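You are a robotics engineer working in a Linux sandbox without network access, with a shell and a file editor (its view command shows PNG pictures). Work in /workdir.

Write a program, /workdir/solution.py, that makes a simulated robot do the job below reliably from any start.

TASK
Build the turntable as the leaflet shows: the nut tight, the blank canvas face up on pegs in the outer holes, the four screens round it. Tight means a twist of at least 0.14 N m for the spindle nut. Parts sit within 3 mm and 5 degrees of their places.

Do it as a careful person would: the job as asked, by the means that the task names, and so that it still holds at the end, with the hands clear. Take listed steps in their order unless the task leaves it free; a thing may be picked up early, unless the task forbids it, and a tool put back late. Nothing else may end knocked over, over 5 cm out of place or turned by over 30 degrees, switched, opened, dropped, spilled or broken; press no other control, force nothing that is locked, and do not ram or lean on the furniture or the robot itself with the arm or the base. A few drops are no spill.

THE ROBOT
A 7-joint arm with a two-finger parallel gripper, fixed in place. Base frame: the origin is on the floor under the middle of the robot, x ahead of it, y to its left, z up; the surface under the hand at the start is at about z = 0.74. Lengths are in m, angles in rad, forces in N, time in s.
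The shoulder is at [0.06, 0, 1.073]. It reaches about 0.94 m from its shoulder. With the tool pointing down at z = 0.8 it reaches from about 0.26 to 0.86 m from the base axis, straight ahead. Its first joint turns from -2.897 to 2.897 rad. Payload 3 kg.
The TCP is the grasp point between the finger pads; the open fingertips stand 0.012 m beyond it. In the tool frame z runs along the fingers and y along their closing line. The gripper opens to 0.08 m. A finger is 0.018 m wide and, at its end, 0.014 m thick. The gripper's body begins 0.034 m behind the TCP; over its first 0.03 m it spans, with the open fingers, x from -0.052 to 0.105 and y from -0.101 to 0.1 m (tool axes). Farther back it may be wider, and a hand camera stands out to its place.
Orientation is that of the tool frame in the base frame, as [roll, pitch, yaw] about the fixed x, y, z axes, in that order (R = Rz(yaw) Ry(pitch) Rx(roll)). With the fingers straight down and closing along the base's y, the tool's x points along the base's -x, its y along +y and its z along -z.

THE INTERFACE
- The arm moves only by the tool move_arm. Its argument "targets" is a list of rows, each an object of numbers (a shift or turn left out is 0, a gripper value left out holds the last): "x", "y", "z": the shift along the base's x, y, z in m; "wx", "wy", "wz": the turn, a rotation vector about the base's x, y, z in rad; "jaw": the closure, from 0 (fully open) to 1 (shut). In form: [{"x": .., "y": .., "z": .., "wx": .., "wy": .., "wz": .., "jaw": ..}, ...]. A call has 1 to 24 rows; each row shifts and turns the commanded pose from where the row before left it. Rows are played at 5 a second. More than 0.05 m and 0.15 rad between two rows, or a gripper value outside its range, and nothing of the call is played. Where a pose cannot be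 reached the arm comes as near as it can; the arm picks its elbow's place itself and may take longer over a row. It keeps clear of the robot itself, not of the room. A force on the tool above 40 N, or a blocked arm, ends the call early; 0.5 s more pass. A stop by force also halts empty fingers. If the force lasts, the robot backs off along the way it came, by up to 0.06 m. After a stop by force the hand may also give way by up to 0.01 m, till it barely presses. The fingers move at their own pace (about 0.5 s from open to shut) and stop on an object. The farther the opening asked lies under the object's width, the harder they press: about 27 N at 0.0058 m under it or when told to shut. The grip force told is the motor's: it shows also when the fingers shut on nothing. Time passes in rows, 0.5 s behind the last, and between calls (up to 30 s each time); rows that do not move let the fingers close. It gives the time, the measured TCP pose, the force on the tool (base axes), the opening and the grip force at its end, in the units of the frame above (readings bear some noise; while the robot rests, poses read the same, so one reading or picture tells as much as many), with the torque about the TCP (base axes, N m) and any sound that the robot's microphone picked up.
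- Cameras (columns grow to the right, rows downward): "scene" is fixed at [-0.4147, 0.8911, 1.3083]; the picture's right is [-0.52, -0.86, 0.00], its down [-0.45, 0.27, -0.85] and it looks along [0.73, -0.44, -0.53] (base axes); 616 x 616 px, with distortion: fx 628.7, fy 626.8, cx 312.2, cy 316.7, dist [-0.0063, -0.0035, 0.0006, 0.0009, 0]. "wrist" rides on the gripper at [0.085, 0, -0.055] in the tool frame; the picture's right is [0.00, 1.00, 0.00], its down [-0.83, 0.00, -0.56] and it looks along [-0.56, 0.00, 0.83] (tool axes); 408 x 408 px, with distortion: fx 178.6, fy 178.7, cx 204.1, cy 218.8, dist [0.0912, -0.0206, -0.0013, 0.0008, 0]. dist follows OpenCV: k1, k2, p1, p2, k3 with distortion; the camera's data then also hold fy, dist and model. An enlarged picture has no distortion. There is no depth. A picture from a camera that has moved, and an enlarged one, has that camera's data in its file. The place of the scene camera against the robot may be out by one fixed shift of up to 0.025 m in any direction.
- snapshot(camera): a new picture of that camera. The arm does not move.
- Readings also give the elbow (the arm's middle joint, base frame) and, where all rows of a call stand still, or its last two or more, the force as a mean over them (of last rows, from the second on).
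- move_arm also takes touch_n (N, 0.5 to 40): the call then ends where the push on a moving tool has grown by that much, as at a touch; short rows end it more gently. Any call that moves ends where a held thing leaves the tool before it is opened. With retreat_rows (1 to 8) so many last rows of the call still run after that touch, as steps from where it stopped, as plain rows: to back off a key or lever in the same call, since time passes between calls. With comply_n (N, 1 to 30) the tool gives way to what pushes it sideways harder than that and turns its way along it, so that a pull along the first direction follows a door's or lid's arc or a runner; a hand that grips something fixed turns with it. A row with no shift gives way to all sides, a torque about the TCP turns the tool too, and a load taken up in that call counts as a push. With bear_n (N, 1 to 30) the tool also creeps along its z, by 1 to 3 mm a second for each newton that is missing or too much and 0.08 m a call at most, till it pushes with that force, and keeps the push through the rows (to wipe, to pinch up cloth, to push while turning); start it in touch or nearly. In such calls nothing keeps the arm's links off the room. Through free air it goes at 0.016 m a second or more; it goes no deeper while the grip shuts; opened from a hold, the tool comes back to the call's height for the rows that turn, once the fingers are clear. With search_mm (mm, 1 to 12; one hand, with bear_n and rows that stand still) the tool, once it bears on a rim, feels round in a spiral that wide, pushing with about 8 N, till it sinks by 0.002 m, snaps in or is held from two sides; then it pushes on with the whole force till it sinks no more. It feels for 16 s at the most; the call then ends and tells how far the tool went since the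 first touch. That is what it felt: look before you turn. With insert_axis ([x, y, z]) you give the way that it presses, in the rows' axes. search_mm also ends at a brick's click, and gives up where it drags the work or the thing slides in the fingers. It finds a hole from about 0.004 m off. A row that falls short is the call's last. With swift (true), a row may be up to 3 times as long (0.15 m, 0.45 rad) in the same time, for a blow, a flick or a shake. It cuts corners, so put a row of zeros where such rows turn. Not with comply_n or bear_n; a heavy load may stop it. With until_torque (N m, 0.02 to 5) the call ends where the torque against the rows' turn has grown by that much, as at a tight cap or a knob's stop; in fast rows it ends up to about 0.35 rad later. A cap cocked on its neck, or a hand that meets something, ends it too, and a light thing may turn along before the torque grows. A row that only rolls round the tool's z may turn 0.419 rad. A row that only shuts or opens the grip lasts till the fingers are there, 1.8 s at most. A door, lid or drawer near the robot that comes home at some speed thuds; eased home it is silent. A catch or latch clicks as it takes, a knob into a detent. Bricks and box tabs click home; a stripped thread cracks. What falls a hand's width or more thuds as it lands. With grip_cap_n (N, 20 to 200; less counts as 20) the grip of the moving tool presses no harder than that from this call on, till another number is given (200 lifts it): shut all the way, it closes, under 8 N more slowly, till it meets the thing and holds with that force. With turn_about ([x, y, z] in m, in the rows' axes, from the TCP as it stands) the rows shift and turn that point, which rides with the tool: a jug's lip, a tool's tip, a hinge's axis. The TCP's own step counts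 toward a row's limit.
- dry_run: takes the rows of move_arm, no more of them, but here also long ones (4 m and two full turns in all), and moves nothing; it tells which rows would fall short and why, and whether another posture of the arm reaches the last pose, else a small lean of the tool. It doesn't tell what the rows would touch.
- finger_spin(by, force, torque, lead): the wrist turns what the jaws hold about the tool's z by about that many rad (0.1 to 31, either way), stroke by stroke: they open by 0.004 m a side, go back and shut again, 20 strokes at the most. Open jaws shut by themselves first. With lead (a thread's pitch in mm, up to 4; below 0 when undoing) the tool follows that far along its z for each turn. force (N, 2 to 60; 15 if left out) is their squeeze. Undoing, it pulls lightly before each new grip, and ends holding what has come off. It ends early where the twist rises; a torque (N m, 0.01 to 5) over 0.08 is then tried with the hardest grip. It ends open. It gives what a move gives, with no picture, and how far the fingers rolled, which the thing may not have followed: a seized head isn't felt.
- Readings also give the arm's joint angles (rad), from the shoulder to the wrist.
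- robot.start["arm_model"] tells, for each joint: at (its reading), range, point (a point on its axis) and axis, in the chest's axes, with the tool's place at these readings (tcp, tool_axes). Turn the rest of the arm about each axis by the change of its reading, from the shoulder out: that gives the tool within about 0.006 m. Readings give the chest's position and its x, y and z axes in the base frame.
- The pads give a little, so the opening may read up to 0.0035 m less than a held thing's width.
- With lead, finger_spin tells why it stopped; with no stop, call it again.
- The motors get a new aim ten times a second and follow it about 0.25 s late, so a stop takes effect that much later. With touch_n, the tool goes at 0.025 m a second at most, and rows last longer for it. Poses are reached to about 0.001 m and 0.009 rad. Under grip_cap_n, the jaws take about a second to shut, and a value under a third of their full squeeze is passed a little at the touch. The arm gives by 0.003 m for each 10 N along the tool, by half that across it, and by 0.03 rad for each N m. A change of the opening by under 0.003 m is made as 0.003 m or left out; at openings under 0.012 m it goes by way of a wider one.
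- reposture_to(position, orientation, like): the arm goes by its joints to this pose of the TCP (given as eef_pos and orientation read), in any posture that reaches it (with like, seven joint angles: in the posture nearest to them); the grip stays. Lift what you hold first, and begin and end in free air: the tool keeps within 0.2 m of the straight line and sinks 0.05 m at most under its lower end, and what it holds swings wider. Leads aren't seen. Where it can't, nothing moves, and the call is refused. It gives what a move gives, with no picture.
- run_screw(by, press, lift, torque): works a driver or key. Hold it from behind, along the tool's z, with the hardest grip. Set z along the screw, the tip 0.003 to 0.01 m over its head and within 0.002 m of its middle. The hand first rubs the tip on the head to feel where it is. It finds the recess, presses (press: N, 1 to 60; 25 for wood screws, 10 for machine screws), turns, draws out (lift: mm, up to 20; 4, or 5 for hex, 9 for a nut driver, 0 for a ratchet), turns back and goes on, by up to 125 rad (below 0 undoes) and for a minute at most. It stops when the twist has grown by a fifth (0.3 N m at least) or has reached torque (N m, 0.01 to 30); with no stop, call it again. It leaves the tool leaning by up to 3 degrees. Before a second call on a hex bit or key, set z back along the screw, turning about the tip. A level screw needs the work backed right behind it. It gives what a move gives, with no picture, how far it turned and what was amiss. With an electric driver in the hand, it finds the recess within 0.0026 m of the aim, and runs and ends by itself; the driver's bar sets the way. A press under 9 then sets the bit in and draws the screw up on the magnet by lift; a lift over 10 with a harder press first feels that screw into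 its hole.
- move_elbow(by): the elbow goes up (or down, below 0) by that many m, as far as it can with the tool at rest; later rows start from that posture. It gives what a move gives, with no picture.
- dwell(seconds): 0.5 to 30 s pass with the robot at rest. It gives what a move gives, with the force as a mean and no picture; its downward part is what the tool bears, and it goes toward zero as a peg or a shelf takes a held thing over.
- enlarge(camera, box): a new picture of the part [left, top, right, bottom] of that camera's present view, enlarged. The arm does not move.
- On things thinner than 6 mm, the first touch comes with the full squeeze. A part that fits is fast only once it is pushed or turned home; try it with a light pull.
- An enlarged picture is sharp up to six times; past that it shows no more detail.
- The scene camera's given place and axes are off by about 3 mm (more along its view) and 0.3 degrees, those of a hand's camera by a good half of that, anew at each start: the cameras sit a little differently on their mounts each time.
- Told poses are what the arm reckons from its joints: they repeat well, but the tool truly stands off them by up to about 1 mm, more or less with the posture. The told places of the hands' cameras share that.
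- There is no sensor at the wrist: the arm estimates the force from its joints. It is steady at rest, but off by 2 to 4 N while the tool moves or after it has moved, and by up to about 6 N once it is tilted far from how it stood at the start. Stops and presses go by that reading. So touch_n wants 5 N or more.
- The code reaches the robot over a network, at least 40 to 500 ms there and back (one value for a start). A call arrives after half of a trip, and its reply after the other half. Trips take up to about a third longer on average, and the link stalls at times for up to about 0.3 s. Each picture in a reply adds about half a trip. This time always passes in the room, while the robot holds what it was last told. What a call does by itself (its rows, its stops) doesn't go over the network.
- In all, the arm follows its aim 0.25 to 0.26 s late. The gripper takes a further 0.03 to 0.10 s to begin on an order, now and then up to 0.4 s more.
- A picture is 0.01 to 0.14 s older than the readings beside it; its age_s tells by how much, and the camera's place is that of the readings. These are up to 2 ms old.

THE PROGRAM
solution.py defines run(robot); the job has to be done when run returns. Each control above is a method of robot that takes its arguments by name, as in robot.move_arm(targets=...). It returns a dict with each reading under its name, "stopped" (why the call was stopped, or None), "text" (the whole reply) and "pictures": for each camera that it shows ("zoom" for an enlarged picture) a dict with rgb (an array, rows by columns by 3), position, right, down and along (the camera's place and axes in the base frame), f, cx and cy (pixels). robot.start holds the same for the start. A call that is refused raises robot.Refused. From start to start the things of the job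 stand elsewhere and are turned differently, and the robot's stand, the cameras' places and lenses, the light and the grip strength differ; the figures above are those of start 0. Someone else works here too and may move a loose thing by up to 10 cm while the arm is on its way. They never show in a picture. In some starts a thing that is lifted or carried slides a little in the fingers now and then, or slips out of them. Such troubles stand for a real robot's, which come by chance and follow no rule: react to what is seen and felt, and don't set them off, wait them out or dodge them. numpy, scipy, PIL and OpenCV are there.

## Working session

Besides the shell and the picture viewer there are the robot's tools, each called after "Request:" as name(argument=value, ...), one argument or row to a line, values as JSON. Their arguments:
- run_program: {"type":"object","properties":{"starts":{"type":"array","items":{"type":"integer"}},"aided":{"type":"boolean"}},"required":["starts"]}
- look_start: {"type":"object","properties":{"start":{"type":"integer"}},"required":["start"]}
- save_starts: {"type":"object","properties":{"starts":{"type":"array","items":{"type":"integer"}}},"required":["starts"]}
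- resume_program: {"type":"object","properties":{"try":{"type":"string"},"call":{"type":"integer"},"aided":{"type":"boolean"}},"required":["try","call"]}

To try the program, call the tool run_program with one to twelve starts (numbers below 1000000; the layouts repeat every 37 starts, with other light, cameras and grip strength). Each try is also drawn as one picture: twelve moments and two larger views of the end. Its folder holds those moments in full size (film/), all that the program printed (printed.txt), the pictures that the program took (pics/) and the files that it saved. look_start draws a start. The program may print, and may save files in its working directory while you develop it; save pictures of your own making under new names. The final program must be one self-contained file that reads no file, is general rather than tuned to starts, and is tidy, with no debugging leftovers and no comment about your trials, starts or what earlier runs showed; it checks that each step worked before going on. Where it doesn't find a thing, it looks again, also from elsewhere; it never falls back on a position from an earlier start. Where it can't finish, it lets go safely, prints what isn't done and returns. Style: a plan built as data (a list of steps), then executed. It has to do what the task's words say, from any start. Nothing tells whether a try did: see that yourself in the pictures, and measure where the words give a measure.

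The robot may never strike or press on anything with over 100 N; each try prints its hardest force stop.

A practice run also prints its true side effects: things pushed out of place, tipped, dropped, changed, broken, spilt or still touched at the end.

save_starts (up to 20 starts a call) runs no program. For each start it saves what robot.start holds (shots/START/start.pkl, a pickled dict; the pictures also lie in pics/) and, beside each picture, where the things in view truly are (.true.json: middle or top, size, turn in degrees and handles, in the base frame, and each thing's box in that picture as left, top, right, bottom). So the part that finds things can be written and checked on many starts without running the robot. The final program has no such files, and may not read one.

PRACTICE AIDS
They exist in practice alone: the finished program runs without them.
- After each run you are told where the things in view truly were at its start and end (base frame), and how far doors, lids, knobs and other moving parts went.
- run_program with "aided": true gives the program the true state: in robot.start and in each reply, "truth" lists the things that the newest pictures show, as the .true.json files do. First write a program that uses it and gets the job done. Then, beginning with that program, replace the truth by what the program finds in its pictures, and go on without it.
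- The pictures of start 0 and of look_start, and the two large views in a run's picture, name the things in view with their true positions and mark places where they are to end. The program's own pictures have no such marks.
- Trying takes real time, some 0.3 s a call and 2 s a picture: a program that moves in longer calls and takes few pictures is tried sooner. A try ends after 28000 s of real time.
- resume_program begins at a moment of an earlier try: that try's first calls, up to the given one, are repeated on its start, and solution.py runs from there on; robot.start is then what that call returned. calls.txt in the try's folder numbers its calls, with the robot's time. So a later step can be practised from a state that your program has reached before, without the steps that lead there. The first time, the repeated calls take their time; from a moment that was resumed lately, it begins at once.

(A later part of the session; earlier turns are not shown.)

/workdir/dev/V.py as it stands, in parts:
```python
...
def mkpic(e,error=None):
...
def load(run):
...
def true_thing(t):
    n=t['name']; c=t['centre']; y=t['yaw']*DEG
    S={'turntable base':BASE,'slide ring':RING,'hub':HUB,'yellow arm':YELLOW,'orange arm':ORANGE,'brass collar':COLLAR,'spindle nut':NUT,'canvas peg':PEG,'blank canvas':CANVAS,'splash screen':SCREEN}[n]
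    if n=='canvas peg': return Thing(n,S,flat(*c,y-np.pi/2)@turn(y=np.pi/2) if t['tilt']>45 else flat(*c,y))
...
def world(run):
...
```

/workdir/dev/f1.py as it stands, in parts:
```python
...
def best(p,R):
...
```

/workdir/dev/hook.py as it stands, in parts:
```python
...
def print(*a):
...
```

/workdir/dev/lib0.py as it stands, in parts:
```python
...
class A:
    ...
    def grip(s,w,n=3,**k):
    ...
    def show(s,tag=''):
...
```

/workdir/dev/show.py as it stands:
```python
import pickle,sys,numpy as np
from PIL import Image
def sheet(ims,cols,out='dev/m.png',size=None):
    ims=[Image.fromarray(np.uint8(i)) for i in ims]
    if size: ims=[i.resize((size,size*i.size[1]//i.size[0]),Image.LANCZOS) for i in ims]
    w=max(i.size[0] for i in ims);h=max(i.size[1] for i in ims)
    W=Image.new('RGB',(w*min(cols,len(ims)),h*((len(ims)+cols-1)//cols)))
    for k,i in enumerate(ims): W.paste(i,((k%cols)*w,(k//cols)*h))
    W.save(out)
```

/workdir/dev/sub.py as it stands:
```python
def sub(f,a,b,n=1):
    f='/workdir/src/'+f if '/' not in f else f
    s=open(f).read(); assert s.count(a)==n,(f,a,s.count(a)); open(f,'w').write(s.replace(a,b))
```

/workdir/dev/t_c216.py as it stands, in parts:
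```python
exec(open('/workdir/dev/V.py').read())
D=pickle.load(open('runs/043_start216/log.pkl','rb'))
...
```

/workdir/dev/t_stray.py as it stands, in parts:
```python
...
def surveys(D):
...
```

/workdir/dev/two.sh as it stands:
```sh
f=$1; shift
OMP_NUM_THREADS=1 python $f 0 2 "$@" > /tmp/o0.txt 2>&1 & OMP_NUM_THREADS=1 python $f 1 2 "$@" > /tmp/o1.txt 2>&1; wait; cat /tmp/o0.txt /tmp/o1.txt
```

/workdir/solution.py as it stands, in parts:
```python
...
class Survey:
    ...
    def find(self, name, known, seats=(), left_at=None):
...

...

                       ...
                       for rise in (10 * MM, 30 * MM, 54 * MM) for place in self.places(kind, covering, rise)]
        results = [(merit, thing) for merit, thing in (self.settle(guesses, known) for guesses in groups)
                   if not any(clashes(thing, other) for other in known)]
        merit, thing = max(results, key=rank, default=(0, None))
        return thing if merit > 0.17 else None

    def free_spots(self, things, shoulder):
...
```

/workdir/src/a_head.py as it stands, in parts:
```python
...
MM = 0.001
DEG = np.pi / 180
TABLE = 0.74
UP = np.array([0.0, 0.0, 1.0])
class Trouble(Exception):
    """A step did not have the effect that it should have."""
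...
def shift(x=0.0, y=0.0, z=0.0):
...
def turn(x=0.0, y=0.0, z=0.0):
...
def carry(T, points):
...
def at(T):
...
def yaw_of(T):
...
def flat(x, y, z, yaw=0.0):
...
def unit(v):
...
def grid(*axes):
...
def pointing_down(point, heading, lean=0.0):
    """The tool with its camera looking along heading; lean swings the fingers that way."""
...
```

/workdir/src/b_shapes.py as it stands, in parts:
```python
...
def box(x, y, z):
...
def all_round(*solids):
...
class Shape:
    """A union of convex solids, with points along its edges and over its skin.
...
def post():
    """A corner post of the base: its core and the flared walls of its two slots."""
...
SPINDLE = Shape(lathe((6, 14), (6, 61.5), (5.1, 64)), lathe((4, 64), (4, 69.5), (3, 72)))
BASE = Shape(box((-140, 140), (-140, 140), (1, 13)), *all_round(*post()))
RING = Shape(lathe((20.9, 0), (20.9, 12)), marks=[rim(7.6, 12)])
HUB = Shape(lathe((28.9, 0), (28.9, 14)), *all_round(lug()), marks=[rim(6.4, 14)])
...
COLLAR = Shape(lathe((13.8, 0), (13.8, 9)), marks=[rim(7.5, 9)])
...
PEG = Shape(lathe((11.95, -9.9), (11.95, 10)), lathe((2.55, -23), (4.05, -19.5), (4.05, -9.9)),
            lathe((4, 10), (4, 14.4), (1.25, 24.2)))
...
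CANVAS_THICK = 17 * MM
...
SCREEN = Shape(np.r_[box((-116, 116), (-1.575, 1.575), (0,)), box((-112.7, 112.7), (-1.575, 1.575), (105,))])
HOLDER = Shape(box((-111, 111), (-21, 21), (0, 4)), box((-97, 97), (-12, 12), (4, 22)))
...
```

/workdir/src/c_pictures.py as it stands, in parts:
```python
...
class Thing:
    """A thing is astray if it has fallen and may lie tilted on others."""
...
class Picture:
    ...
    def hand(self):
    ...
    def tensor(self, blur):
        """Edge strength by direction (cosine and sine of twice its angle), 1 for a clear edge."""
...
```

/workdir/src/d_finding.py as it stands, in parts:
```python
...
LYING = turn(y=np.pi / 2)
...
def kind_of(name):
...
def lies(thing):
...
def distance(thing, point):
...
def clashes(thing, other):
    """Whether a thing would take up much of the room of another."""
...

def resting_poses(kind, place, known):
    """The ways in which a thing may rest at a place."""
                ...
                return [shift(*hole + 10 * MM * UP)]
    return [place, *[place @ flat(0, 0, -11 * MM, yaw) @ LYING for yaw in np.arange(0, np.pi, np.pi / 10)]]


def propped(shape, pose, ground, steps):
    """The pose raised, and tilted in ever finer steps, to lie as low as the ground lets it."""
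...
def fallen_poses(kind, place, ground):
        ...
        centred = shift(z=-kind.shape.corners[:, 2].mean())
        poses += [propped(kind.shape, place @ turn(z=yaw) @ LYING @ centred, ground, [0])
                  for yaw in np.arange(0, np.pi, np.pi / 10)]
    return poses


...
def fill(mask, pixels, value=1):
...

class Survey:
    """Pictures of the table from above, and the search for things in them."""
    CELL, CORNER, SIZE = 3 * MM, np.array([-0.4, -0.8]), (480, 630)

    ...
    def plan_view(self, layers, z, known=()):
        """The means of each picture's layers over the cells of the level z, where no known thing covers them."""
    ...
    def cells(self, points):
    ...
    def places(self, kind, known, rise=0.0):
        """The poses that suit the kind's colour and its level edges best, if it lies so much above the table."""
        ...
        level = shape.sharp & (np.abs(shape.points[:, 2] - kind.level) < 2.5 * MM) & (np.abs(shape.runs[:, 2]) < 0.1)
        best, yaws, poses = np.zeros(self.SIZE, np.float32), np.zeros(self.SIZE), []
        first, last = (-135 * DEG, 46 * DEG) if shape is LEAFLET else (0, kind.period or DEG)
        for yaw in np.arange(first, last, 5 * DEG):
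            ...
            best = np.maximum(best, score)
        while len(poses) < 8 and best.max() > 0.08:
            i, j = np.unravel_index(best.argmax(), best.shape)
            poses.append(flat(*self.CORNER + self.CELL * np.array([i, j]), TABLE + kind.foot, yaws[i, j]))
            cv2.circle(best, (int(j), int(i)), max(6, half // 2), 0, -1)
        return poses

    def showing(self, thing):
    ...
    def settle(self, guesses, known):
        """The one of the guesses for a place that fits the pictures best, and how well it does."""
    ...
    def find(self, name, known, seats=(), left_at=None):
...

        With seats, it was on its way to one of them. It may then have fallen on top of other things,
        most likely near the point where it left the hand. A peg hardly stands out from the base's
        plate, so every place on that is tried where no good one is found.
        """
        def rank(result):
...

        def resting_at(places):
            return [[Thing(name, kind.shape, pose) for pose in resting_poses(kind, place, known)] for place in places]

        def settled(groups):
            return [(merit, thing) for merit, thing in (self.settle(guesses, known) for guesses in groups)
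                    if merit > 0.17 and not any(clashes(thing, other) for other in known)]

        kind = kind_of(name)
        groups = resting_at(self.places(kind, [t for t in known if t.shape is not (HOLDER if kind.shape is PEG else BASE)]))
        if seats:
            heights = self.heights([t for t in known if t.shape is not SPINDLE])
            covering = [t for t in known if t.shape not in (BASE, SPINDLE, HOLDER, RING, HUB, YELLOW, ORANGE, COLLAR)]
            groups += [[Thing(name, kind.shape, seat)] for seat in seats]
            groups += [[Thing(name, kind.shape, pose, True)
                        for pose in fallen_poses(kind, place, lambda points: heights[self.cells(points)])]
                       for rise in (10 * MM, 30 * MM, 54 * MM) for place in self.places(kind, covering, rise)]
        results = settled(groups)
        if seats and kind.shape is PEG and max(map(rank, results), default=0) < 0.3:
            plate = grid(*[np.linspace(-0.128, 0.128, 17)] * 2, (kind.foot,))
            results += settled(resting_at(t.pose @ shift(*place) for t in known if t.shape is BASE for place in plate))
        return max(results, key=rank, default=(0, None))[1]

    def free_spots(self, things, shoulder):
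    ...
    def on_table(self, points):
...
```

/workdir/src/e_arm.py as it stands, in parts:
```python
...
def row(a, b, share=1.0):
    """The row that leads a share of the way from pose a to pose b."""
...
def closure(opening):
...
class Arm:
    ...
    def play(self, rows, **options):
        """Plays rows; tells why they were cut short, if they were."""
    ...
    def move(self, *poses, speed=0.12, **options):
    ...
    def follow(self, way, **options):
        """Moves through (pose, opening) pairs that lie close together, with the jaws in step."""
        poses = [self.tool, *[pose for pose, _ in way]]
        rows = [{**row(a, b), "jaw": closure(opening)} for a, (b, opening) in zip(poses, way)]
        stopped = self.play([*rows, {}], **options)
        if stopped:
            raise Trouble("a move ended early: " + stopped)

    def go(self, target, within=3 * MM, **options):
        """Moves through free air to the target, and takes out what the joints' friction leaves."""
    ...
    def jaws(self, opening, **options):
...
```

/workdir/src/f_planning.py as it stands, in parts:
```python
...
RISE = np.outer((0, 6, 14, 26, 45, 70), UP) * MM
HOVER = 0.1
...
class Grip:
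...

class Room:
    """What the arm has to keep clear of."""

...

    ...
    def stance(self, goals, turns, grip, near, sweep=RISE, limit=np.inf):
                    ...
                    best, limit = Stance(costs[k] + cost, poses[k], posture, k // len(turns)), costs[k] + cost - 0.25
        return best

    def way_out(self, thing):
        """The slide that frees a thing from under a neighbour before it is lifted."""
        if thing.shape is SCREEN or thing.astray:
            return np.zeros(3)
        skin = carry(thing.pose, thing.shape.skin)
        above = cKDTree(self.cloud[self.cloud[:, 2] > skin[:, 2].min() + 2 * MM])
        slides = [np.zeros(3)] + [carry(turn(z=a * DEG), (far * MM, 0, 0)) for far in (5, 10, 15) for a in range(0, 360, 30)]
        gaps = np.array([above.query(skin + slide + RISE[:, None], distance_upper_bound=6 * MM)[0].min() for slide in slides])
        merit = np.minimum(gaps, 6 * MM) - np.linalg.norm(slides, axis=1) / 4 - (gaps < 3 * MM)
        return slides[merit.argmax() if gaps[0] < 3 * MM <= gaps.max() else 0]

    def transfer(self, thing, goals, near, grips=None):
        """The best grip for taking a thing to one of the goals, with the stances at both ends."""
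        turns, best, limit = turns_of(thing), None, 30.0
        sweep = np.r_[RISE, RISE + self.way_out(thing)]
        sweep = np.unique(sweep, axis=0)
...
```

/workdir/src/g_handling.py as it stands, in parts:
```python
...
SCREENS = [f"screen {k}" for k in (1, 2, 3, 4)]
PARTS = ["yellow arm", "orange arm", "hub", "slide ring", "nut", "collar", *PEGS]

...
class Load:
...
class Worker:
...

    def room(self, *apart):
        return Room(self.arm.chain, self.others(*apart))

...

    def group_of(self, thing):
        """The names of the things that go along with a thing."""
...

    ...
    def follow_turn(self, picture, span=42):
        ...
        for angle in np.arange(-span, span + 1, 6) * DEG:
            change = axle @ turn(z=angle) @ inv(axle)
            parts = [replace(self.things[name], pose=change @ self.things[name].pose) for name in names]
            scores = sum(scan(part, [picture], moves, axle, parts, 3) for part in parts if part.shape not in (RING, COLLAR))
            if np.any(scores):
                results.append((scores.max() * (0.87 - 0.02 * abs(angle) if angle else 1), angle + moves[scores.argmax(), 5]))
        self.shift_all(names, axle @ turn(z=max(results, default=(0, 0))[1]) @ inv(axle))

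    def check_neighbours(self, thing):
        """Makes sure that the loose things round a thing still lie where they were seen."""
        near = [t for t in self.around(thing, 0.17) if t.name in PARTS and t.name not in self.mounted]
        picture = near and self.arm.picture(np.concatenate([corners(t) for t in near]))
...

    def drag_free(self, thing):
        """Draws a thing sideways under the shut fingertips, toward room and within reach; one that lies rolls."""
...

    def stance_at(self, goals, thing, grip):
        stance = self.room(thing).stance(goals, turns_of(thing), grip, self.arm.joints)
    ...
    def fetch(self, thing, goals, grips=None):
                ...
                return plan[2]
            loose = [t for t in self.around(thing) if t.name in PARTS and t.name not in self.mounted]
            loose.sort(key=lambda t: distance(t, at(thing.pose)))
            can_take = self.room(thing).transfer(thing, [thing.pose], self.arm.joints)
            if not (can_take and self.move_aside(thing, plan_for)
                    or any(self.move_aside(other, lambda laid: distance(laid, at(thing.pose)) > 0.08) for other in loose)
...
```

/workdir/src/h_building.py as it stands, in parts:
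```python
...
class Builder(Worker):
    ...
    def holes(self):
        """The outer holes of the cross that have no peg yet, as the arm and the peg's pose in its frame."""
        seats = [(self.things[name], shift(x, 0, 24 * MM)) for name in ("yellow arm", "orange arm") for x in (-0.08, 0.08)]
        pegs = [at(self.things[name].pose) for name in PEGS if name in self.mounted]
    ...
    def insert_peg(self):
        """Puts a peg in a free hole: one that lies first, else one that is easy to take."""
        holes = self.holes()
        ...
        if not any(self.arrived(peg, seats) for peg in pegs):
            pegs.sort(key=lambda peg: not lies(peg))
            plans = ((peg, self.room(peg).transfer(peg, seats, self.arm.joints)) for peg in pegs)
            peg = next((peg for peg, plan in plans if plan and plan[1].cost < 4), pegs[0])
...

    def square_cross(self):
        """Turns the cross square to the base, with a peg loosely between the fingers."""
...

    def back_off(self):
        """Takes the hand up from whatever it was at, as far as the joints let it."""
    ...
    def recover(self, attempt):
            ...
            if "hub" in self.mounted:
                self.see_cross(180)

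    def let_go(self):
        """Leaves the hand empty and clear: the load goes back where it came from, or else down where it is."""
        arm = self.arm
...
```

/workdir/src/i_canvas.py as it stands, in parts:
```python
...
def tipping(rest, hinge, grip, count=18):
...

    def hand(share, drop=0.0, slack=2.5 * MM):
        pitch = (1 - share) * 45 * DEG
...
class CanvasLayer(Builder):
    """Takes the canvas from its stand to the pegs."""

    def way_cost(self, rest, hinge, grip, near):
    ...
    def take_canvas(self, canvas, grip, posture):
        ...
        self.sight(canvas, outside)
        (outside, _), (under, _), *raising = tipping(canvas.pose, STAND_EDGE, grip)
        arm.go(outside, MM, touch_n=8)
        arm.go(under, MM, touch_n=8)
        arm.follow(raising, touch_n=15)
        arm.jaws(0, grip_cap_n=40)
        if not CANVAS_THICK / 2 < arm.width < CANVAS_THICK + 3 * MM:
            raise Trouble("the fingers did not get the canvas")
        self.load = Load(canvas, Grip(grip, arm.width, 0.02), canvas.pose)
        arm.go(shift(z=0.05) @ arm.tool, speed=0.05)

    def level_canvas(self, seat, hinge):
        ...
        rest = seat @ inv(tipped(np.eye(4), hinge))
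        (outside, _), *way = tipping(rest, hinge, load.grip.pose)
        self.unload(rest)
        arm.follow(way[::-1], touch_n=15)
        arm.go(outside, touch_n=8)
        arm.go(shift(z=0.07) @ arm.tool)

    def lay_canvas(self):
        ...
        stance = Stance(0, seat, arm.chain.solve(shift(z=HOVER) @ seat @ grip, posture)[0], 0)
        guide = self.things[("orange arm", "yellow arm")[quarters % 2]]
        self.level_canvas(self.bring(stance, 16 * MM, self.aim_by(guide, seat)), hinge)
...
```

```bash
cd /workdir && grep -n -A9 "^def post" src/b_shapes.py; grep -n -A12 "^class Shape" src/b_shapes.py; cat > /tmp/t.py <<'E'
exec(open('dev/t_stray.py').read().split("if __name__")[0])
D,ch,things=world('049_start342'); S=surveys(D); ims=[]
POSTS=Shape(*all_round(*post()))
for r in S[3:]:
    s=Survey([mkpic(D['log'][n]) for n in r]); base=things['base']
    known=[t for t in things.values() if t is not base]+[Thing('posts',POSTS,base.pose)]
    v,e=s.plan_view(lambda p:(s.shades[p][...,2],np.linalg.norm(p.tensor(1.0),axis=2)),TABLE+.026,known)
    i,j=[int(a[0]) for a in s.cells(at(base.pose)[None])]
    c=v[i-50:i+50,j-50:j+50]; m=np.median(c); print(m, v[s.cells(np.array([[.608,.12]]))])
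    ims.append(np.vstack([cv2.resize(np.clip(128+(c-m)*300,0,255),(300,300)),cv2.resize(np.clip(e[i-50:i+50,j-50:j+50]*300,0,255),(300,300))]))
cv2.imwrite('dev/m.png',np.hstack(ims))
E
OMP_NUM_THREADS=1 python /tmp/t.py
```

```text
89:def post():
90-    """A corner post of the base: its core and the flared walls of its two slots."""
91-    walls = [np.r_[box((106.2, 118.2), (back, slot), (14, 59.3)), box((106.2, 118.2), (back, mouth), (64,))]
92-             for back, slot, mouth in ((118.2, 122.25, 120.4), (130.15, 126.1, 128.05))]
93-    return [box((118.3, 129.9), (118.3, 129.9), (14, 63.8)), *walls, *[wall[:, [1, 0, 2]] for wall in walls]]
94-
95-
96-def lug():
97-    foot = [(12.5, 12.5), (26, 12.5), (12.5, 26), (20.3, 20.3)]
98-    top = [(14.5, 14.5), (25, 14.5), (14.5, 25), (20.3, 20.3)]
25:class Shape:
26-    """A union of convex solids, with points along its edges and over its skin.
27-
28-    marks add edges without a body; telling picks the edge points that are worth looking for.
29-    """
30-
31-    def __init__(self, *solids, marks=(), pitch=3 * MM, telling=lambda points: slice(None)):
32-        self.planes, self.balls, edges, skin = [], [], [], []
33-        for n, corners in enumerate([*solids, *marks]):
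34-            hull = ConvexHull(corners)
35-            edges += self._edges(hull, pitch / 3)
36-            if n < len(solids):
37-                self.planes.append(np.unique(hull.equations.round(6), axis=0))
-0.6048409 [-0.9618]
-0.59686136 [-0.753]
-0.6047391 [-0.9518]
-0.59671545 [-0.8522][ WARN:0@3.592] global loadsave.cpp:1063 imwrite_ Unsupported depth image for selected encoder is fallbacked to CV_8U.
```

View /workdir/dev/m.png

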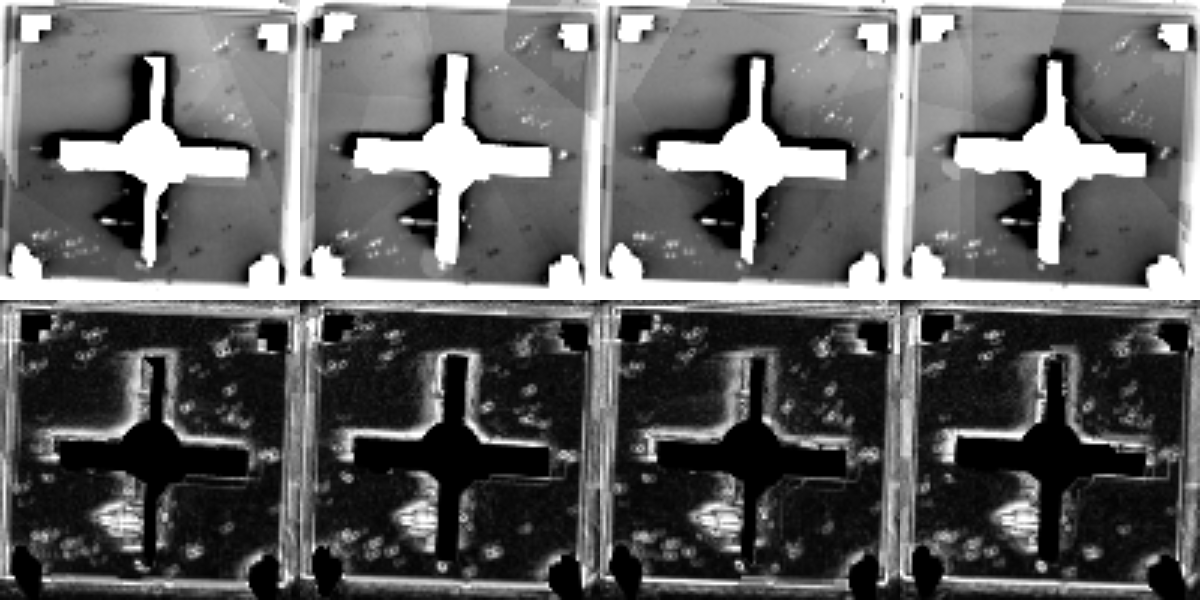

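```bash
cd /workdir && PYTHONPATH=dev python - <<'E'
from sub import sub
sub('b_shapes.py','''BASE = Shape(box((-140, 140), (-140, 140), (1, 13)), *all_round(*post()))
''','''POSTS = Shape(*all_round(*post()))
BASE = Shape(box((-140, 140), (-140, 140), (1, 13)), *all_round(*post()))
''')
sub('d_finding.py','''        most likely near the point where it left the hand. A peg hardly stands out from the base's
        plate, so every place on that is tried where no good one is found.
''','''        most likely near the point where it left the hand.
''')
sub('d_finding.py','''        def resting_at(places):
            return [[Thing(name, kind.shape, pose) for pose in resting_poses(kind, place, known)] for place in places]

        def settled(groups):
            return [(merit, thing) for merit, thing in (self.settle(guesses, known) for guesses in groups)
                    if merit > 0.17 and not any(clashes(thing, other) for other in known)]

        kind = kind_of(name)
        groups = resting_at(self.places(kind, [t for t in known if t.shape is not (HOLDER if kind.shape is PEG else BASE)]))
''','''        kind = kind_of(name)
        covering = [t for t in known if t.shape is not (HOLDER if kind.shape is PEG else BASE)]
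        groups = [[Thing(name, kind.shape, pose) for pose in resting_poses(kind, place, known)]
                  for place in self.places(kind, covering)]
        if seats and kind.shape is PEG:
            groups += [[Thing(name, PEG, pose) for pose in lying_poses(place)] for place in self.places_on_plate(known)]
''')
sub('d_finding.py','''        results = settled(groups)
        if seats and kind.shape is PEG and max(map(rank, results), default=0) < 0.3:
            plate = grid(*[np.linspace(-0.128, 0.128, 17)] * 2, (kind.foot,))
            results += settled(resting_at(t.pose @ shift(*place) for t in known if t.shape is BASE for place in plate))
        return max(results, key=rank, default=(0, None))[1]
''','''        results = [(merit, thing) for merit, thing in (self.settle(guesses, known) for guesses in groups)
                   if not any(clashes(thing, other) for other in known)]
        merit, thing = max(results, key=rank, default=(0, None))
        return thing if merit > 0.17 else None
''')
sub('d_finding.py','''    return [place, *[place @ flat(0, 0, -11 * MM, yaw) @ LYING for yaw in np.arange(0, np.pi, np.pi / 10)]]
''','''    return [place, *lying_poses(place @ shift(z=-11 * MM))]
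''')
sub('d_finding.py','''def resting_poses(kind, place, known):''','''def lying_poses(place):
    return [place @ turn(z=yaw) @ LYING for yaw in np.arange(0, np.pi, np.pi / 10)]


def resting_poses(kind, place, known):''')
sub('d_finding.py','''        poses += [propped(kind.shape, place @ turn(z=yaw) @ LYING @ centred, ground, [0])
                  for yaw in np.arange(0, np.pi, np.pi / 10)]
''','''        poses += [propped(kind.shape, pose @ centred, ground, [0]) for pose in lying_poses(place)]
''')
sub('d_finding.py','''        best, yaws, poses = np.zeros(self.SIZE, np.float32), np.zeros(self.SIZE), []
''','''        best, yaws = np.zeros(self.SIZE, np.float32), np.zeros(self.SIZE)
''')
sub('d_finding.py','''        while len(poses) < 8 and best.max() > 0.08:
            i, j = np.unravel_index(best.argmax(), best.shape)
            poses.append(flat(*self.CORNER + self.CELL * np.array([i, j]), TABLE + kind.foot, yaws[i, j]))
            cv2.circle(best, (int(j), int(i)), max(6, half // 2), 0, -1)
        return poses
''','''        return [flat(*self.CORNER + self.CELL * np.array(cell), TABLE + kind.foot, yaws[cell])
                for cell in peaks(best, 0.08, max(6, half // 2))]

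    def places_on_plate(self, known):
        """A peg has nearly the colour of the base's plate: where it lies on that, only its edges show."""
        base, level = next(t for t in known if t.shape is BASE), TABLE + 26 * MM
        covering = [replace(t, shape=POSTS) if t is base else t for t in known]
        edges, = self.plan_view(lambda p: [np.linalg.norm(p.tensor(1.0), axis=2)], level, covering)
        plate = np.zeros_like(edges)
        fill(plate, np.transpose(self.cells(carry(base.pose, box((-132, 132), (-132, 132), (0,))))[::-1]))
        score = cv2.GaussianBlur(edges * plate, (0, 0), 3)
        return [shift(*self.CORNER + self.CELL * np.array(cell), level) for cell in peaks(score, 0.8 * score.max(), 3)]
''')
sub('d_finding.py','''class Survey:
''','''def peaks(score, least, apart):
    """The cells of the highest peaks, eight at most."""
    cells = []
    while len(cells) < 8 and score.max() > least:
        cells.append(divmod(int(score.argmax()), score.shape[1]))
        cv2.circle(score, cells[-1][::-1], apart, 0, -1)
    return cells


class Survey:
''')
E
cat >> dev/t_c342.py <<'E'
    print([at(p).round(3) for p in s.places_on_plate(list(things.values()))])
E
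sed -i 's/\[:7\]/[:4]/' dev/t_c342.py;  sh dev/two.sh dev/t_c342.py
```

```text
7
found (array([0.6086, 0.1203, 0.766 ]), array([ 0.0504,  0.9987, -0.    ]), False) 12.90047550201416 40
   0.28 [0.6086 0.1203 0.766 ] [0.617 0.115 0.766] False
   0.27 [0.6085 0.1203 0.766 ] [0.608 0.118 0.766] False
   0.27 [0.6086 0.1203 0.766 ] [0.599 0.121 0.766] False
   0.27 [0.6085 0.1203 0.766 ] [0.611 0.127 0.766] False
[array([0.608, 0.118, 0.766]), array([0.605, 0.109, 0.766]), array([0.611, 0.127, 0.766]), array([0.599, 0.121, 0.766]), array([0.617, 0.115, 0.766]), array([0.596, 0.112, 0.766]), array([0.62 , 0.124, 0.766])]
found (array([0.6089, 0.1202, 0.766 ]), array([0.0682, 0.9977, 0.    ]), False) 11.334998607635498 39
   0.31 [0.6089 0.1202 0.766 ] [0.608 0.118 0.766] False
   0.31 [0.6089 0.1201 0.766 ] [0.605 0.109 0.766] False
   0.31 [0.6089 0.1201 0.766 ] [0.611 0.127 0.766] False
   0.3 [0.6089 0.1202 0.766 ] [0.617 0.115 0.766] False
[array([0.608, 0.118, 0.766]), array([0.605, 0.109, 0.766]), array([0.599, 0.121, 0.766]), array([0.611, 0.127, 0.766]), array([0.617, 0.115, 0.766]), array([0.596, 0.112, 0.766])]
7
found (array([0.6083, 0.12  , 0.766 ]), array([0.0627, 0.998 , 0.    ]), False) 16.00034213066101 40
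   0.22 [0.6083 0.12   0.766 ] [0.617 0.121 0.766] False
   0.21 [0.6082 0.12   0.766 ] [0.605 0.127 0.766] False
   0.21 [0.608 0.12  0.766] [0.596 0.124 0.766] False
   0.21 [0.6081 0.12   0.766 ] [0.608 0.118 0.766] False
[array([0.608, 0.118, 0.766]), array([0.599, 0.115, 0.766]), array([0.611, 0.109, 0.766]), array([0.617, 0.121, 0.766]), array([0.602, 0.106, 0.766]), array([0.605, 0.127, 0.766]), array([0.596, 0.124, 0.766])]
found (array([0.6084, 0.1203, 0.766 ]), array([0.0671, 0.9977, 0.    ]), False) 10.822874069213867 40
   0.29 [0.6084 0.1203 0.766 ] [0.605 0.115 0.766] False
   0.29 [0.6084 0.1203 0.766 ] [0.611 0.127 0.766] False
   0.29 [0.6084 0.1203 0.766 ] [0.602 0.124 0.766] False
   0.29 [0.6084 0.1204 0.766 ] [0.614 0.118 0.766] False
[array([0.605, 0.115, 0.766]), array([0.614, 0.118, 0.766]), array([0.602, 0.124, 0.766]), array([0.608, 0.106, 0.766]), array([0.596, 0.112, 0.766]), array([0.611, 0.127, 0.766]), array([0.593, 0.121, 0.766])]
```

```bash
cd /workdir && cat > dev/t_plate.py <<'E'
exec(open('/workdir/dev/V.py').read())
D,ch,things=world('049_start342'); q=D['log'][-1]['q']; B=things['base'].pose
turning=[n for n in D['mounted'] if n not in('base','spindle','nut')]
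rng=np.random.default_rng(1)
for kind in (['peg'],['collar'])[int(sys.argv[1])]:
 for rho in (45,60,75,90,105,120):
  out=[]
  for ax in (0,30,60,90,120,150):
    s=''
    for rep in range(3):
      phi=rng.uniform(0,2*np.pi)
      C=B@turn(z=phi+np.pi/4-yaw_of(things['yellow arm'].pose))@inv(B)
      oth=[replace(t,pose=C@t.pose) if n in turning else t for n,t in things.items() if kind=='peg' or n not in ('collar','nut',*PEGS)]
      p=at(B)+carry(turn(z=phi),(rho*MM,0,0))
      th=Thing('peg 4',PEG,flat(p[0],p[1],.766,phi+ax*DEG)@LYING) if kind=='peg' else Thing('collar',COLLAR,flat(p[0],p[1],.754))
      room=Room(ch,oth); pl=room.transfer(th,[th.pose],q)
      s+='.' if not pl else 'T' if pl[0].width>.04 else 'g'
    out.append(s)
  print(kind,rho,out,flush=True)
E
time sh dev/two.sh dev/t_plate.py
```

```text
peg 45 ['...', '...', '...', '...', '...', '...']
peg 60 ['...', '...', '...', '...', '...', '...']
peg 75 ['...', '...', '...', '...', '...', '...']
peg 90 ['.g.', '...', '...', '...', '...', '...']
peg 105 ['gg.', '...', '...', '...', '...', '...']
peg 120 ['TTT', '..g', '...', 'gTg', '...', '...']
collar 45 ['...', '...', '...', '...', '...', '...']
collar 60 ['...', '.g.', '...', '...', '...', '..g']
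collar 75 ['ggg', 'ggg', 'ggg', 'ggg', 'ggg', 'ggg']
collar 90 ['ggg', 'ggg', 'ggg', 'ggg', 'ggg', 'ggg']
collar 105 ['ggg', 'ggg', 'ggg', 'ggg', 'ggg', 'gg.']
collar 120 ['ggg', 'g.g', 'ggg', 'ggg', 'ggg', '.gg']
real	2m38.370s
user	3m3.450s
sys	0m8.807s
```

```bash
cd /workdir && cat > dev/t_plate.py <<'E'
exec(open('/workdir/dev/V.py').read())
D,ch,things=world('049_start342'); q=D['log'][-1]['q']; B=things['base'].pose
turning=[n for n in D['mounted'] if n not in('base','spindle','nut')]
rng=np.random.default_rng(1)
for rho in (45,60,75,90,105,120)[int(sys.argv[1])::2]:
  out=[]
  for ax in (0,30,60,90,120,150):
      phi=rng.uniform(0,2*np.pi); s='';d=''
      p=at(B)+carry(turn(z=phi),(rho*MM,0,0))
      th=Thing('peg 4',PEG,flat(p[0],p[1],.766,phi+ax*DEG)@LYING)
      for a in range(0,360,20):
        C=B@turn(z=a*DEG)@inv(B)
        room=Room(ch,[replace(t,pose=C@t.pose) if n in turning else t for n,t in things.items()])
        pl=room.transfer(th,[th.pose],q)
        s+='.' if not pl else 'T' if pl[0].width>.04 else 'g'
        g=room.hand_gaps([pointing_down((p[0],p[1],.79),phi+ax*DEG+k*np.pi/6) for k in range(12)],0,0).min(1).max()
        d+=str(min(9,int(g/MM)))
      print(rho,ax,s,d,flush=True)
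E
time sh dev/two.sh dev/t_plate.py | sort -n
```

```text
45 0 .................. 000000010000000000
45 120 .................. 000000000000000001
45 150 .................. 010000000000000000
45 30 .................. 000000000000000100
45 60 .................. 000000000000001000
45 90 .................. 000000000000000100
60 0 .................. 003400030003300030
60 120 .................. 300330003000330003
60 150 .................. 033003300030003300
60 30 .................. 033000300033002300
60 60 .................. 330003000330003200
60 90 .............T.... 033000300033003300
75 0 .................. 400340004700540004
75 120 ............T..... 004400094009400040
75 150 .................. 000640084000410044
75 30 .................. 392019300340004300
75 60 .................. 000470054000430034
75 90 ..............T... 001400044000940094
90 0 ....g...gg...g...g 300330009900990003
90 120 .........T..T..... 003300395009700030
90 150 ........T......... 000980099000310033
90 30 T................. 493039400330003300
90 60 ...T.............. 000990099000330033
90 90 .................. 001300033004930195
105 0 g..gg........g.... 910995006300290029
105 120 .T..............T. 990038000640099704
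105 150 gg....T........... 993079900350008200
105 30 g...ggTT.g..ggg... 000900099308990034
105 60 ................T. 804990019000540099
105 90 .................. 099409990034000900
120 0 .................. 999999499985999499
120 120 ................T. 997599939998599999
120 150 .g.g.............. 999999958999399958
120 30 gg..g.TTgggggg.T.g 939994999999994999
120 60 .TT........T...... 999998499939998499
120 90 .TggTggT..Tg...gT. 999999994999939994
real	1m57.331s
user	3m28.975s
sys	0m13.503s
```

```bash
cd /workdir && grep -n -A12 "^def bar" src/b_shapes.py; PYTHONPATH=dev python - <<'E'
from sub import sub
import re
s=open('src/g_handling.py').read()
a=s.index('    def drag_free(self, thing):'); b=s.index('    def stance_at(')
s=s[:a]+'''    def drag(self, thing, slide):
        """Draws a thing sideways under the shut fingertips."""
        arm, tools = self.arm, self.room(thing).drags(thing, slide)
        relative = inv(thing.pose) @ shift(z=-HOVER) @ self.visit(*[shift(z=HOVER) @ tool for tool in tools])
        self.sight(thing, thing.pose @ relative)
        arm.jaws(0)
        arm.go(shift(z=0.01) @ thing.pose @ relative, MM, touch_n=8)
        arm.move(shift(z=-5 * MM) @ thing.pose @ relative, speed=0.01, touch_n=5)
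        arm.move(shift(*slide * (1 + lies(thing))) @ arm.tool, speed=0.012, bear_n=7)
        thing.pose = shift(*slide) @ thing.pose
        arm.go(shift(z=0.05) @ arm.tool, speed=0.03)

    def drag_free(self, thing):
        """Draws a thing toward room and within reach, if it can be drawn at all."""
        room, skin = self.room(thing), carry(thing.pose, thing.shape.skin)
        beside = room.above(skin)

        def merit(slide):
            beyond = np.linalg.norm((skin.mean(0) + slide - self.arm.chain.shoulder)[:2]) - 0.7
            return min(beside.query(skin + slide)[0].min(), 0.03) - max(beyond, 0) / 2

        slides = [slide for slide in slides_for(thing) if self.survey.on_table(skin + slide) and room.drags(thing, slide)]
        if slides:
            self.drag(thing, max(slides, key=merit))
        return bool(slides)

'''+s[b:]
open('src/g_handling.py','w').write(s)
sub('g_handling.py','''            can_take = self.room(thing).transfer(thing, [thing.pose], self.arm.joints)
''','''            can_take = np.isfinite(self.room(thing).take_cost(thing, self.arm.joints))
''')
sub('f_planning.py','''class Room:
''','''def slides_for(thing):
    """The ways to draw a thing along: one that lies only rolls, and a tall one would tip."""
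    if lies(thing):
        return [far * MM * unit(np.cross(thing.pose[:3, 2], UP)) for far in (-12, 12)]
    return [carry(turn(z=k * np.pi / 4), (0.03, 0, 0)) for k in range(8) if thing.shape not in (PEG, SCREEN)]


class Room:
''')
sub('f_planning.py','''    def way_out(self, thing):''','''    def above(self, skin):
        """All that is higher than what a thing rests on."""
        return cKDTree(self.cloud[self.cloud[:, 2] > skin[:, 2].min() + 2 * MM])

    def way_out(self, thing):''')
sub('f_planning.py','''        above = cKDTree(self.cloud[self.cloud[:, 2] > skin[:, 2].min() + 2 * MM])
''','''        above = self.above(skin)
''')
sub('f_planning.py','''        return best


def crowding''','''        return best

    def take_cost(self, thing, near):
        plan = self.transfer(thing, [thing.pose], near)
        return plan[0].cost + plan[1].cost if plan else np.inf

    def drags(self, thing, slide):
        """The poses from which the shut fingertips can draw a thing so far; over one that rolls they go twice as far."""
        skin, rolls = carry(thing.pose, thing.shape.skin), int(lies(thing))
        top = np.r_[skin.mean(0)[:2], skin[:, 2].max() + 12 * MM] - slide / 2 * rolls
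        headings = np.arctan2(slide[1], slide[0]) + np.arange(12) * np.pi / 6
        tools = [pointing_down(top, heading, lean) for heading in headings for lean in (0, 38 * DEG)[:2 - rolls]]
        gaps = self.hand_gaps(tools, 0, 0, np.r_[RISE, RISE + slide * (1 + rolls)]).min(1)
        return [tool for tool, gap in zip(tools, gaps) if gap > 2 * MM]


def crowding''')
# builder
s=open('src/h_building.py').read()
a=s.index('    def square_cross(self):'); b=s.index('    def back_off(')
s=s[:a]+'''    def turn_cross(self, angle):
        """Turns the cross in stages, with the end of an arm loosely between the fingers."""
        arm, stages = self.arm, int(np.ceil(abs(angle) / (50 * DEG)))
        for _ in range(stages):
            tools = [self.things[name].pose @ turn(z=end) @ pointing_down((-0.089, 0, 0.021), heading)
                     for name in BARS if name in self.mounted for end, heading in grid((0, np.pi), (0, np.pi))]
            arm.jaws(0.04)
            tool = shift(z=-0.07) @ self.visit(*[shift(z=0.07) @ tool for tool in tools])
            changes = [self.spin(share * angle / stages) for share in np.linspace(0, 1, 6)[1:]]
            arm.go(tool, MM, touch_n=7)
            arm.jaws(25.5 * MM)
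            arm.move(*[change @ tool for change in changes], speed=0.02, touch_n=10)
            self.shift_all(self.turning(), changes[-1])
            arm.jaws(0.04)
            arm.go(shift(z=0.07) @ arm.tool)

    def square_cross(self):
        for _ in range(3):
            angle = self.see_cross()
            if abs(angle) < 2.5 * DEG:
                return
            self.turn_cross(angle)
        raise Trouble("the cross does not get square to the base")

    def under_cross(self, thing):
        x, y, z = carry(inv(self.things["base"].pose), corners(thing)).T
        return "yellow arm" in self.mounted and np.hypot(x, y).mean() < 0.15 and z.max() < 40 * MM

    def uncover(self, thing):
        """Turns the cross away from a part that has fallen under it, and draws the part out till it can be taken."""
        def room_after(angle):
            turned = [replace(t, pose=self.spin(angle * (t.name in self.turning())) @ t.pose) for t in self.others(thing)]
            return Room(self.arm.chain, turned)

        angles = np.arange(-180, 180, 15) * DEG
        for _ in range(8):
            if np.isfinite(self.room(thing).take_cost(thing, self.arm.joints)):
                return
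            costs = [room_after(angle).take_cost(thing, self.arm.joints) + abs(angle) for angle in angles]
            if np.isfinite(min(costs)):
                self.turn_cross(angles[np.argmin(costs)])
            else:
                outward = at(thing.pose) - at(self.things["base"].pose)
                slide = max(slides_for(thing), key=lambda slide: slide @ outward)
                self.turn_cross(max(angles, key=lambda angle: len(room_after(angle).drags(thing, slide)) ** 0.25 - abs(angle) / 4))
                self.drag(thing, slide)
            self.see_cross()

'''+s[b:]
open('src/h_building.py','w').write(s)
sub('h_building.py','''                self.see_cross(180)
''','''                self.see_cross(180)
            for thing in filter(self.under_cross, self.loose()):
                self.uncover(thing)
''')
sub('h_building.py','''        """Puts a peg in a free hole: one that lies first, else one that is easy to take."""''','''        """Puts a peg in a free hole: one under the cross first, else one that is easy to take."""''')
sub('h_building.py','''            pegs.sort(key=lambda peg: not lies(peg))
''','''            pegs = list(filter(self.under_cross, pegs)) or sorted(pegs, key=lambda peg: not lies(peg))
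''')
sub('h_building.py','''for name in ("yellow arm", "orange arm") for x''','''for name in BARS for x''')
sub('g_handling.py','''PARTS = ["yellow arm", "orange arm", "hub",''','''BARS = ["yellow arm", "orange arm"]
PARTS = [*BARS, "hub",''')
sub('i_canvas.py','''self.things[("orange arm", "yellow arm")[quarters % 2]]''','''self.things[BARS[1 - quarters % 2]]''')
sub('g_handling.py','''    def group_of(self, thing):''','''    def spin(self, angle):
        axle = self.things["spindle"].pose
        return axle @ turn(z=angle) @ inv(axle)

    def group_of(self, thing):''')
sub('g_handling.py','''    def room(self, *apart):''','''    def loose(self):
        return [t for t in self.others() if t.name in PARTS and t.name not in self.mounted]

    def room(self, *apart):''')
sub('g_handling.py','''            change = axle @ turn(z=angle) @ inv(axle)
            parts = [replace(self.things[name], pose=change @ self.things[name].pose) for name in names]
''','''            parts = [replace(self.things[name], pose=self.spin(angle) @ self.things[name].pose) for name in names]
''')
sub('g_handling.py','''        self.shift_all(names, axle @ turn(z=max(results, default=(0, 0))[1]) @ inv(axle))''','''        self.shift_all(names, self.spin(max(results, default=(0, 0))[1]))''')
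sub('g_handling.py','''self.around(thing, 0.17) if t.name in PARTS and t.name not in self.mounted]''','''self.around(thing, 0.17) if t in self.loose()]''')
sub('g_handling.py','''            loose = [t for t in self.around(thing) if t.name in PARTS and t.name not in self.mounted]
            loose.sort(key=lambda t: distance(t, at(thing.pose)))
''','''            loose = sorted((t for t in self.around(thing) if t in self.loose()), key=lambda t: distance(t, at(thing.pose)))
''')
# canvas
sub('e_arm.py','''        """Moves through (pose, opening) pairs that lie close together, with the jaws in step."""
        poses = [self.tool, *[pose for pose, _ in way]]
        rows = [{**row(a, b), "jaw": closure(opening)} for a, (b, opening) in zip(poses, way)]
        stopped = self.play([*rows, {}], **options)
        if stopped:
            raise Trouble("a move ended early: " + stopped)
''','''        """Moves through (pose, opening) pairs that lie close together, from the nearest on, with the jaws in step.

        It goes on after a stop that leaves no force on the tool.
        """
        for _ in range(3):
            way = way[np.argmin([np.linalg.norm(pose - self.tool) for pose, _ in way]):]
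            poses = [self.tool, *[pose for pose, _ in way]]
            rows = [{**row(a, b), "jaw": closure(opening)} for a, (b, opening) in zip(poses, way)]
            stopped = self.play([*rows, {}], **options)
            if not stopped:
                return
            if np.linalg.norm(self.reply["force"]) > 10:
                break
        raise Trouble("a move ended early: " + stopped)
''')
sub('i_canvas.py','slack=2.5 * MM','slack=4.5 * MM')
sub('i_canvas.py','''        (outside, _), (under, _), *raising = tipping(canvas.pose, STAND_EDGE, grip)
        arm.go(outside, MM, touch_n=8)
        arm.go(under, MM, touch_n=8)
        arm.follow(raising, touch_n=15)
        arm.jaws(0, grip_cap_n=40)
        if not CANVAS_THICK / 2 < arm.width < CANVAS_THICK + 3 * MM:
            raise Trouble("the fingers did not get the canvas")
        self.load = Load(canvas, Grip(grip, arm.width, 0.02), canvas.pose)
        arm.go(shift(z=0.05) @ arm.tool, speed=0.05)
''','''        (outside, _), (under, _), *raising = self.way_in = tipping(canvas.pose, STAND_EDGE, grip)
        arm.go(outside, MM, touch_n=8)
        arm.go(under, MM, touch_n=8)
        arm.follow(raising, touch_n=15)
        arm.jaws(0, grip_cap_n=40)
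        if not CANVAS_THICK / 2 < arm.width < CANVAS_THICK + 2 * MM:
            raise Trouble("the fingers did not get the canvas")
        self.load, self.way_in = Load(canvas, Grip(grip, arm.width, 0.02), canvas.pose), None
        arm.go(shift(z=0.05) @ arm.tool, speed=0.05)

    def draw_out(self):
        """Lets the canvas down and takes the fingers from its edge, back along their way in."""
        (outside, _), *way = self.way_in
        if np.linalg.norm(at(self.arm.tool) - at(outside)) > np.linalg.norm(at(self.arm.tool) - at(way[0][0])):
            self.arm.follow(way[::-1], touch_n=15)
        self.arm.go(outside, touch_n=8)
        self.way_in = None

    def back_off(self):
        if self.way_in:
            self.draw_out()
        super().back_off()
''')
sub('i_canvas.py','''        (outside, _), *way = tipping(rest, hinge, load.grip.pose)
        self.unload(rest)
        arm.follow(way[::-1], touch_n=15)
        arm.go(outside, touch_n=8)
''','''        self.way_in = tipping(rest, hinge, load.grip.pose)
        self.unload(rest)
        self.draw_out()
''')
sub('i_canvas.py','''    """Takes the canvas from its stand to the pegs."""
''','''    """Takes the canvas from its stand to the pegs; way_in is set while the open fingers are at its edge."""
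    way_in = None
''')
E
grep -h "take_canvas w" runs/0[34]*/trace.txt | awk '{print $5}' | sort | uniq -c; grep -h -B3 -A3 "passed its limit" runs/*start83/trace.txt | cut -c1-200;  grep -h -B3 -A1 "!! take_canvas" runs/036_start106/trace.txt | cut -c1-200
```

```text
102:def bar(notch):
103-    """An arm of the cross, with the heights between which its middle is solid."""
104-    halves = [box(ends, (-11.9, 11.9), (0, 14)) for ends in ((-97, -12.5), (12.5, 97))]
105-    holes = [rim(4.35, 14, (x, 0)) for x in (-80, -55, 55, 80)]
106-    return Shape(*halves, box((-12.5, 12.5), (-11.9, 11.9), notch), marks=[*holes, rim(6.55, notch[1])])
107-
108-
109-def leaflet():
110-    """The leaning board, with the frames of its pictures."""
111-    frames = [((-203, 0), (7, 273)), ((-101.5, 101.5), (7, 273)), ((-203, 203), (96, 185)),
112-              ((121, 190), (10, 80)), ((137, 174), (27, 64))]
113-    return Shape(np.r_[box((-211, 211), (0, 145), (0,)), box((-211, 211), (142.2,), (267.5,))], pitch=9 * MM,
114-                 marks=[carry(turn(x=62 * DEG), box(x, y, (0, 0.02))) for x, y in frames])
      1 0.0116
      3 0.0117
      6 0.0118
      3 0.0119
      3 0.012
      3 0.0121
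     19 0.0122
      5 0.0123
      3 0.0124
      4 0.0125
      2 0.0126
      1 0.0127
      2 0.0128
      1 0.0129
 845.8 c446 sight canvas p158 sh 0.77 d [ 0.1 -0.2 -0.5] [ 0.  0. -0.] at [0.4976 0.3948 0.7895] | true-est [ 0.4  0.2 -0. ] tilt 0
 845.8 c446 sight canvas p158 sh 0.77 d [ 0.1 -0.2 -0.5] [ 0.  0. -0.] at [0.4976 0.3948 0.7895] | true-est [ 0.4  0.2 -0. ] tilt 0
 845.8 c446 sight canvas p158 sh 0.79 d [-0.1  0.1 -0.6] [0. 0. 0.] at [0.4975 0.3949 0.7894] | true-est [0.5 0.1 0.1] tilt 0
 857.6 c450     move_arm {'stopped': 'stopped in row 1: the force on the tool passed its limit at '} tcp [0.4434 0.3461 0.8411] F [-3.8, 1.3, -3.8] w 0.0122
 859.9 c451 take_canvas w 0.0122 F 32.6
 864.3 c454 see_load canvas p159 sh 0.84 d [-1.9  0.2 -5.3] [-0.   1.2 -0.1] at [0.5421 0.1477 0.893 ] | true-est [ 0.8 -1.5  0.1] tilt 21
 864.3 c455 follow p160 by 0.5 off base 1.5 err -0.1
1135.7 c793 sight canvas p381 sh 0.92 d [-0.4  0.1  0.9] [ 0.3 -0.  -0. ] at [0.2117 0.5596 0.7878] | true-est [2.4 1.4 1.7] tilt 0
1135.7 c793 sight canvas p381 sh 0.89 d [-0.   0.3  0. ] [ 0.1  0.  -0. ] at [0.2114 0.5598 0.7878] | true-est [2.6 1.2 1.7] tilt 0
1140.7 c795     move_arm {'stopped': 'stopped in row 2: the force on the tool changed by as much a'} tcp [0.1376 0.556  0.8018] F [-0.3, -2.4, 0.2] w 0.0587
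1140.7 c795 !! take_canvas a move ended early: stopped in row 2: the force on the tool changed by as much as was asked; the commanded pose now lies on the row's line, as far along as the tool got
1167.8 c831 follow p391 by 0.0 off base 0.2 err 0.2
```

```bash
cd /workdir && ls && wc -l src/*.py && cat dev/build.sh && sh dev/build.sh && python -c "import ast;ast.parse(open('solution.py').read())" && python -m pyflakes solution.py 2>&1 | head
```

```text
__pycache__
dev
pics
runs
shots
solution.py
src
start0
    91 src/a_head.py
   146 src/b_shapes.py
   195 src/c_pictures.py
   370 src/d_finding.py
   199 src/e_arm.py
   195 src/f_planning.py
   402 src/g_handling.py
   251 src/h_building.py
   157 src/i_canvas.py
    69 src/j_screens.py
    40 src/z_run.py
  2115 total
cd /workdir; cat src/[a-y]_*.py ${1:-src/z_run.py} dev/hook.py > solution.py; python -m py_compile solution.py && python -m pyflakes solution.py 2>/dev/null; wc -l solution.py
2203 solution.py
python3.13: No module named pyflakes
```

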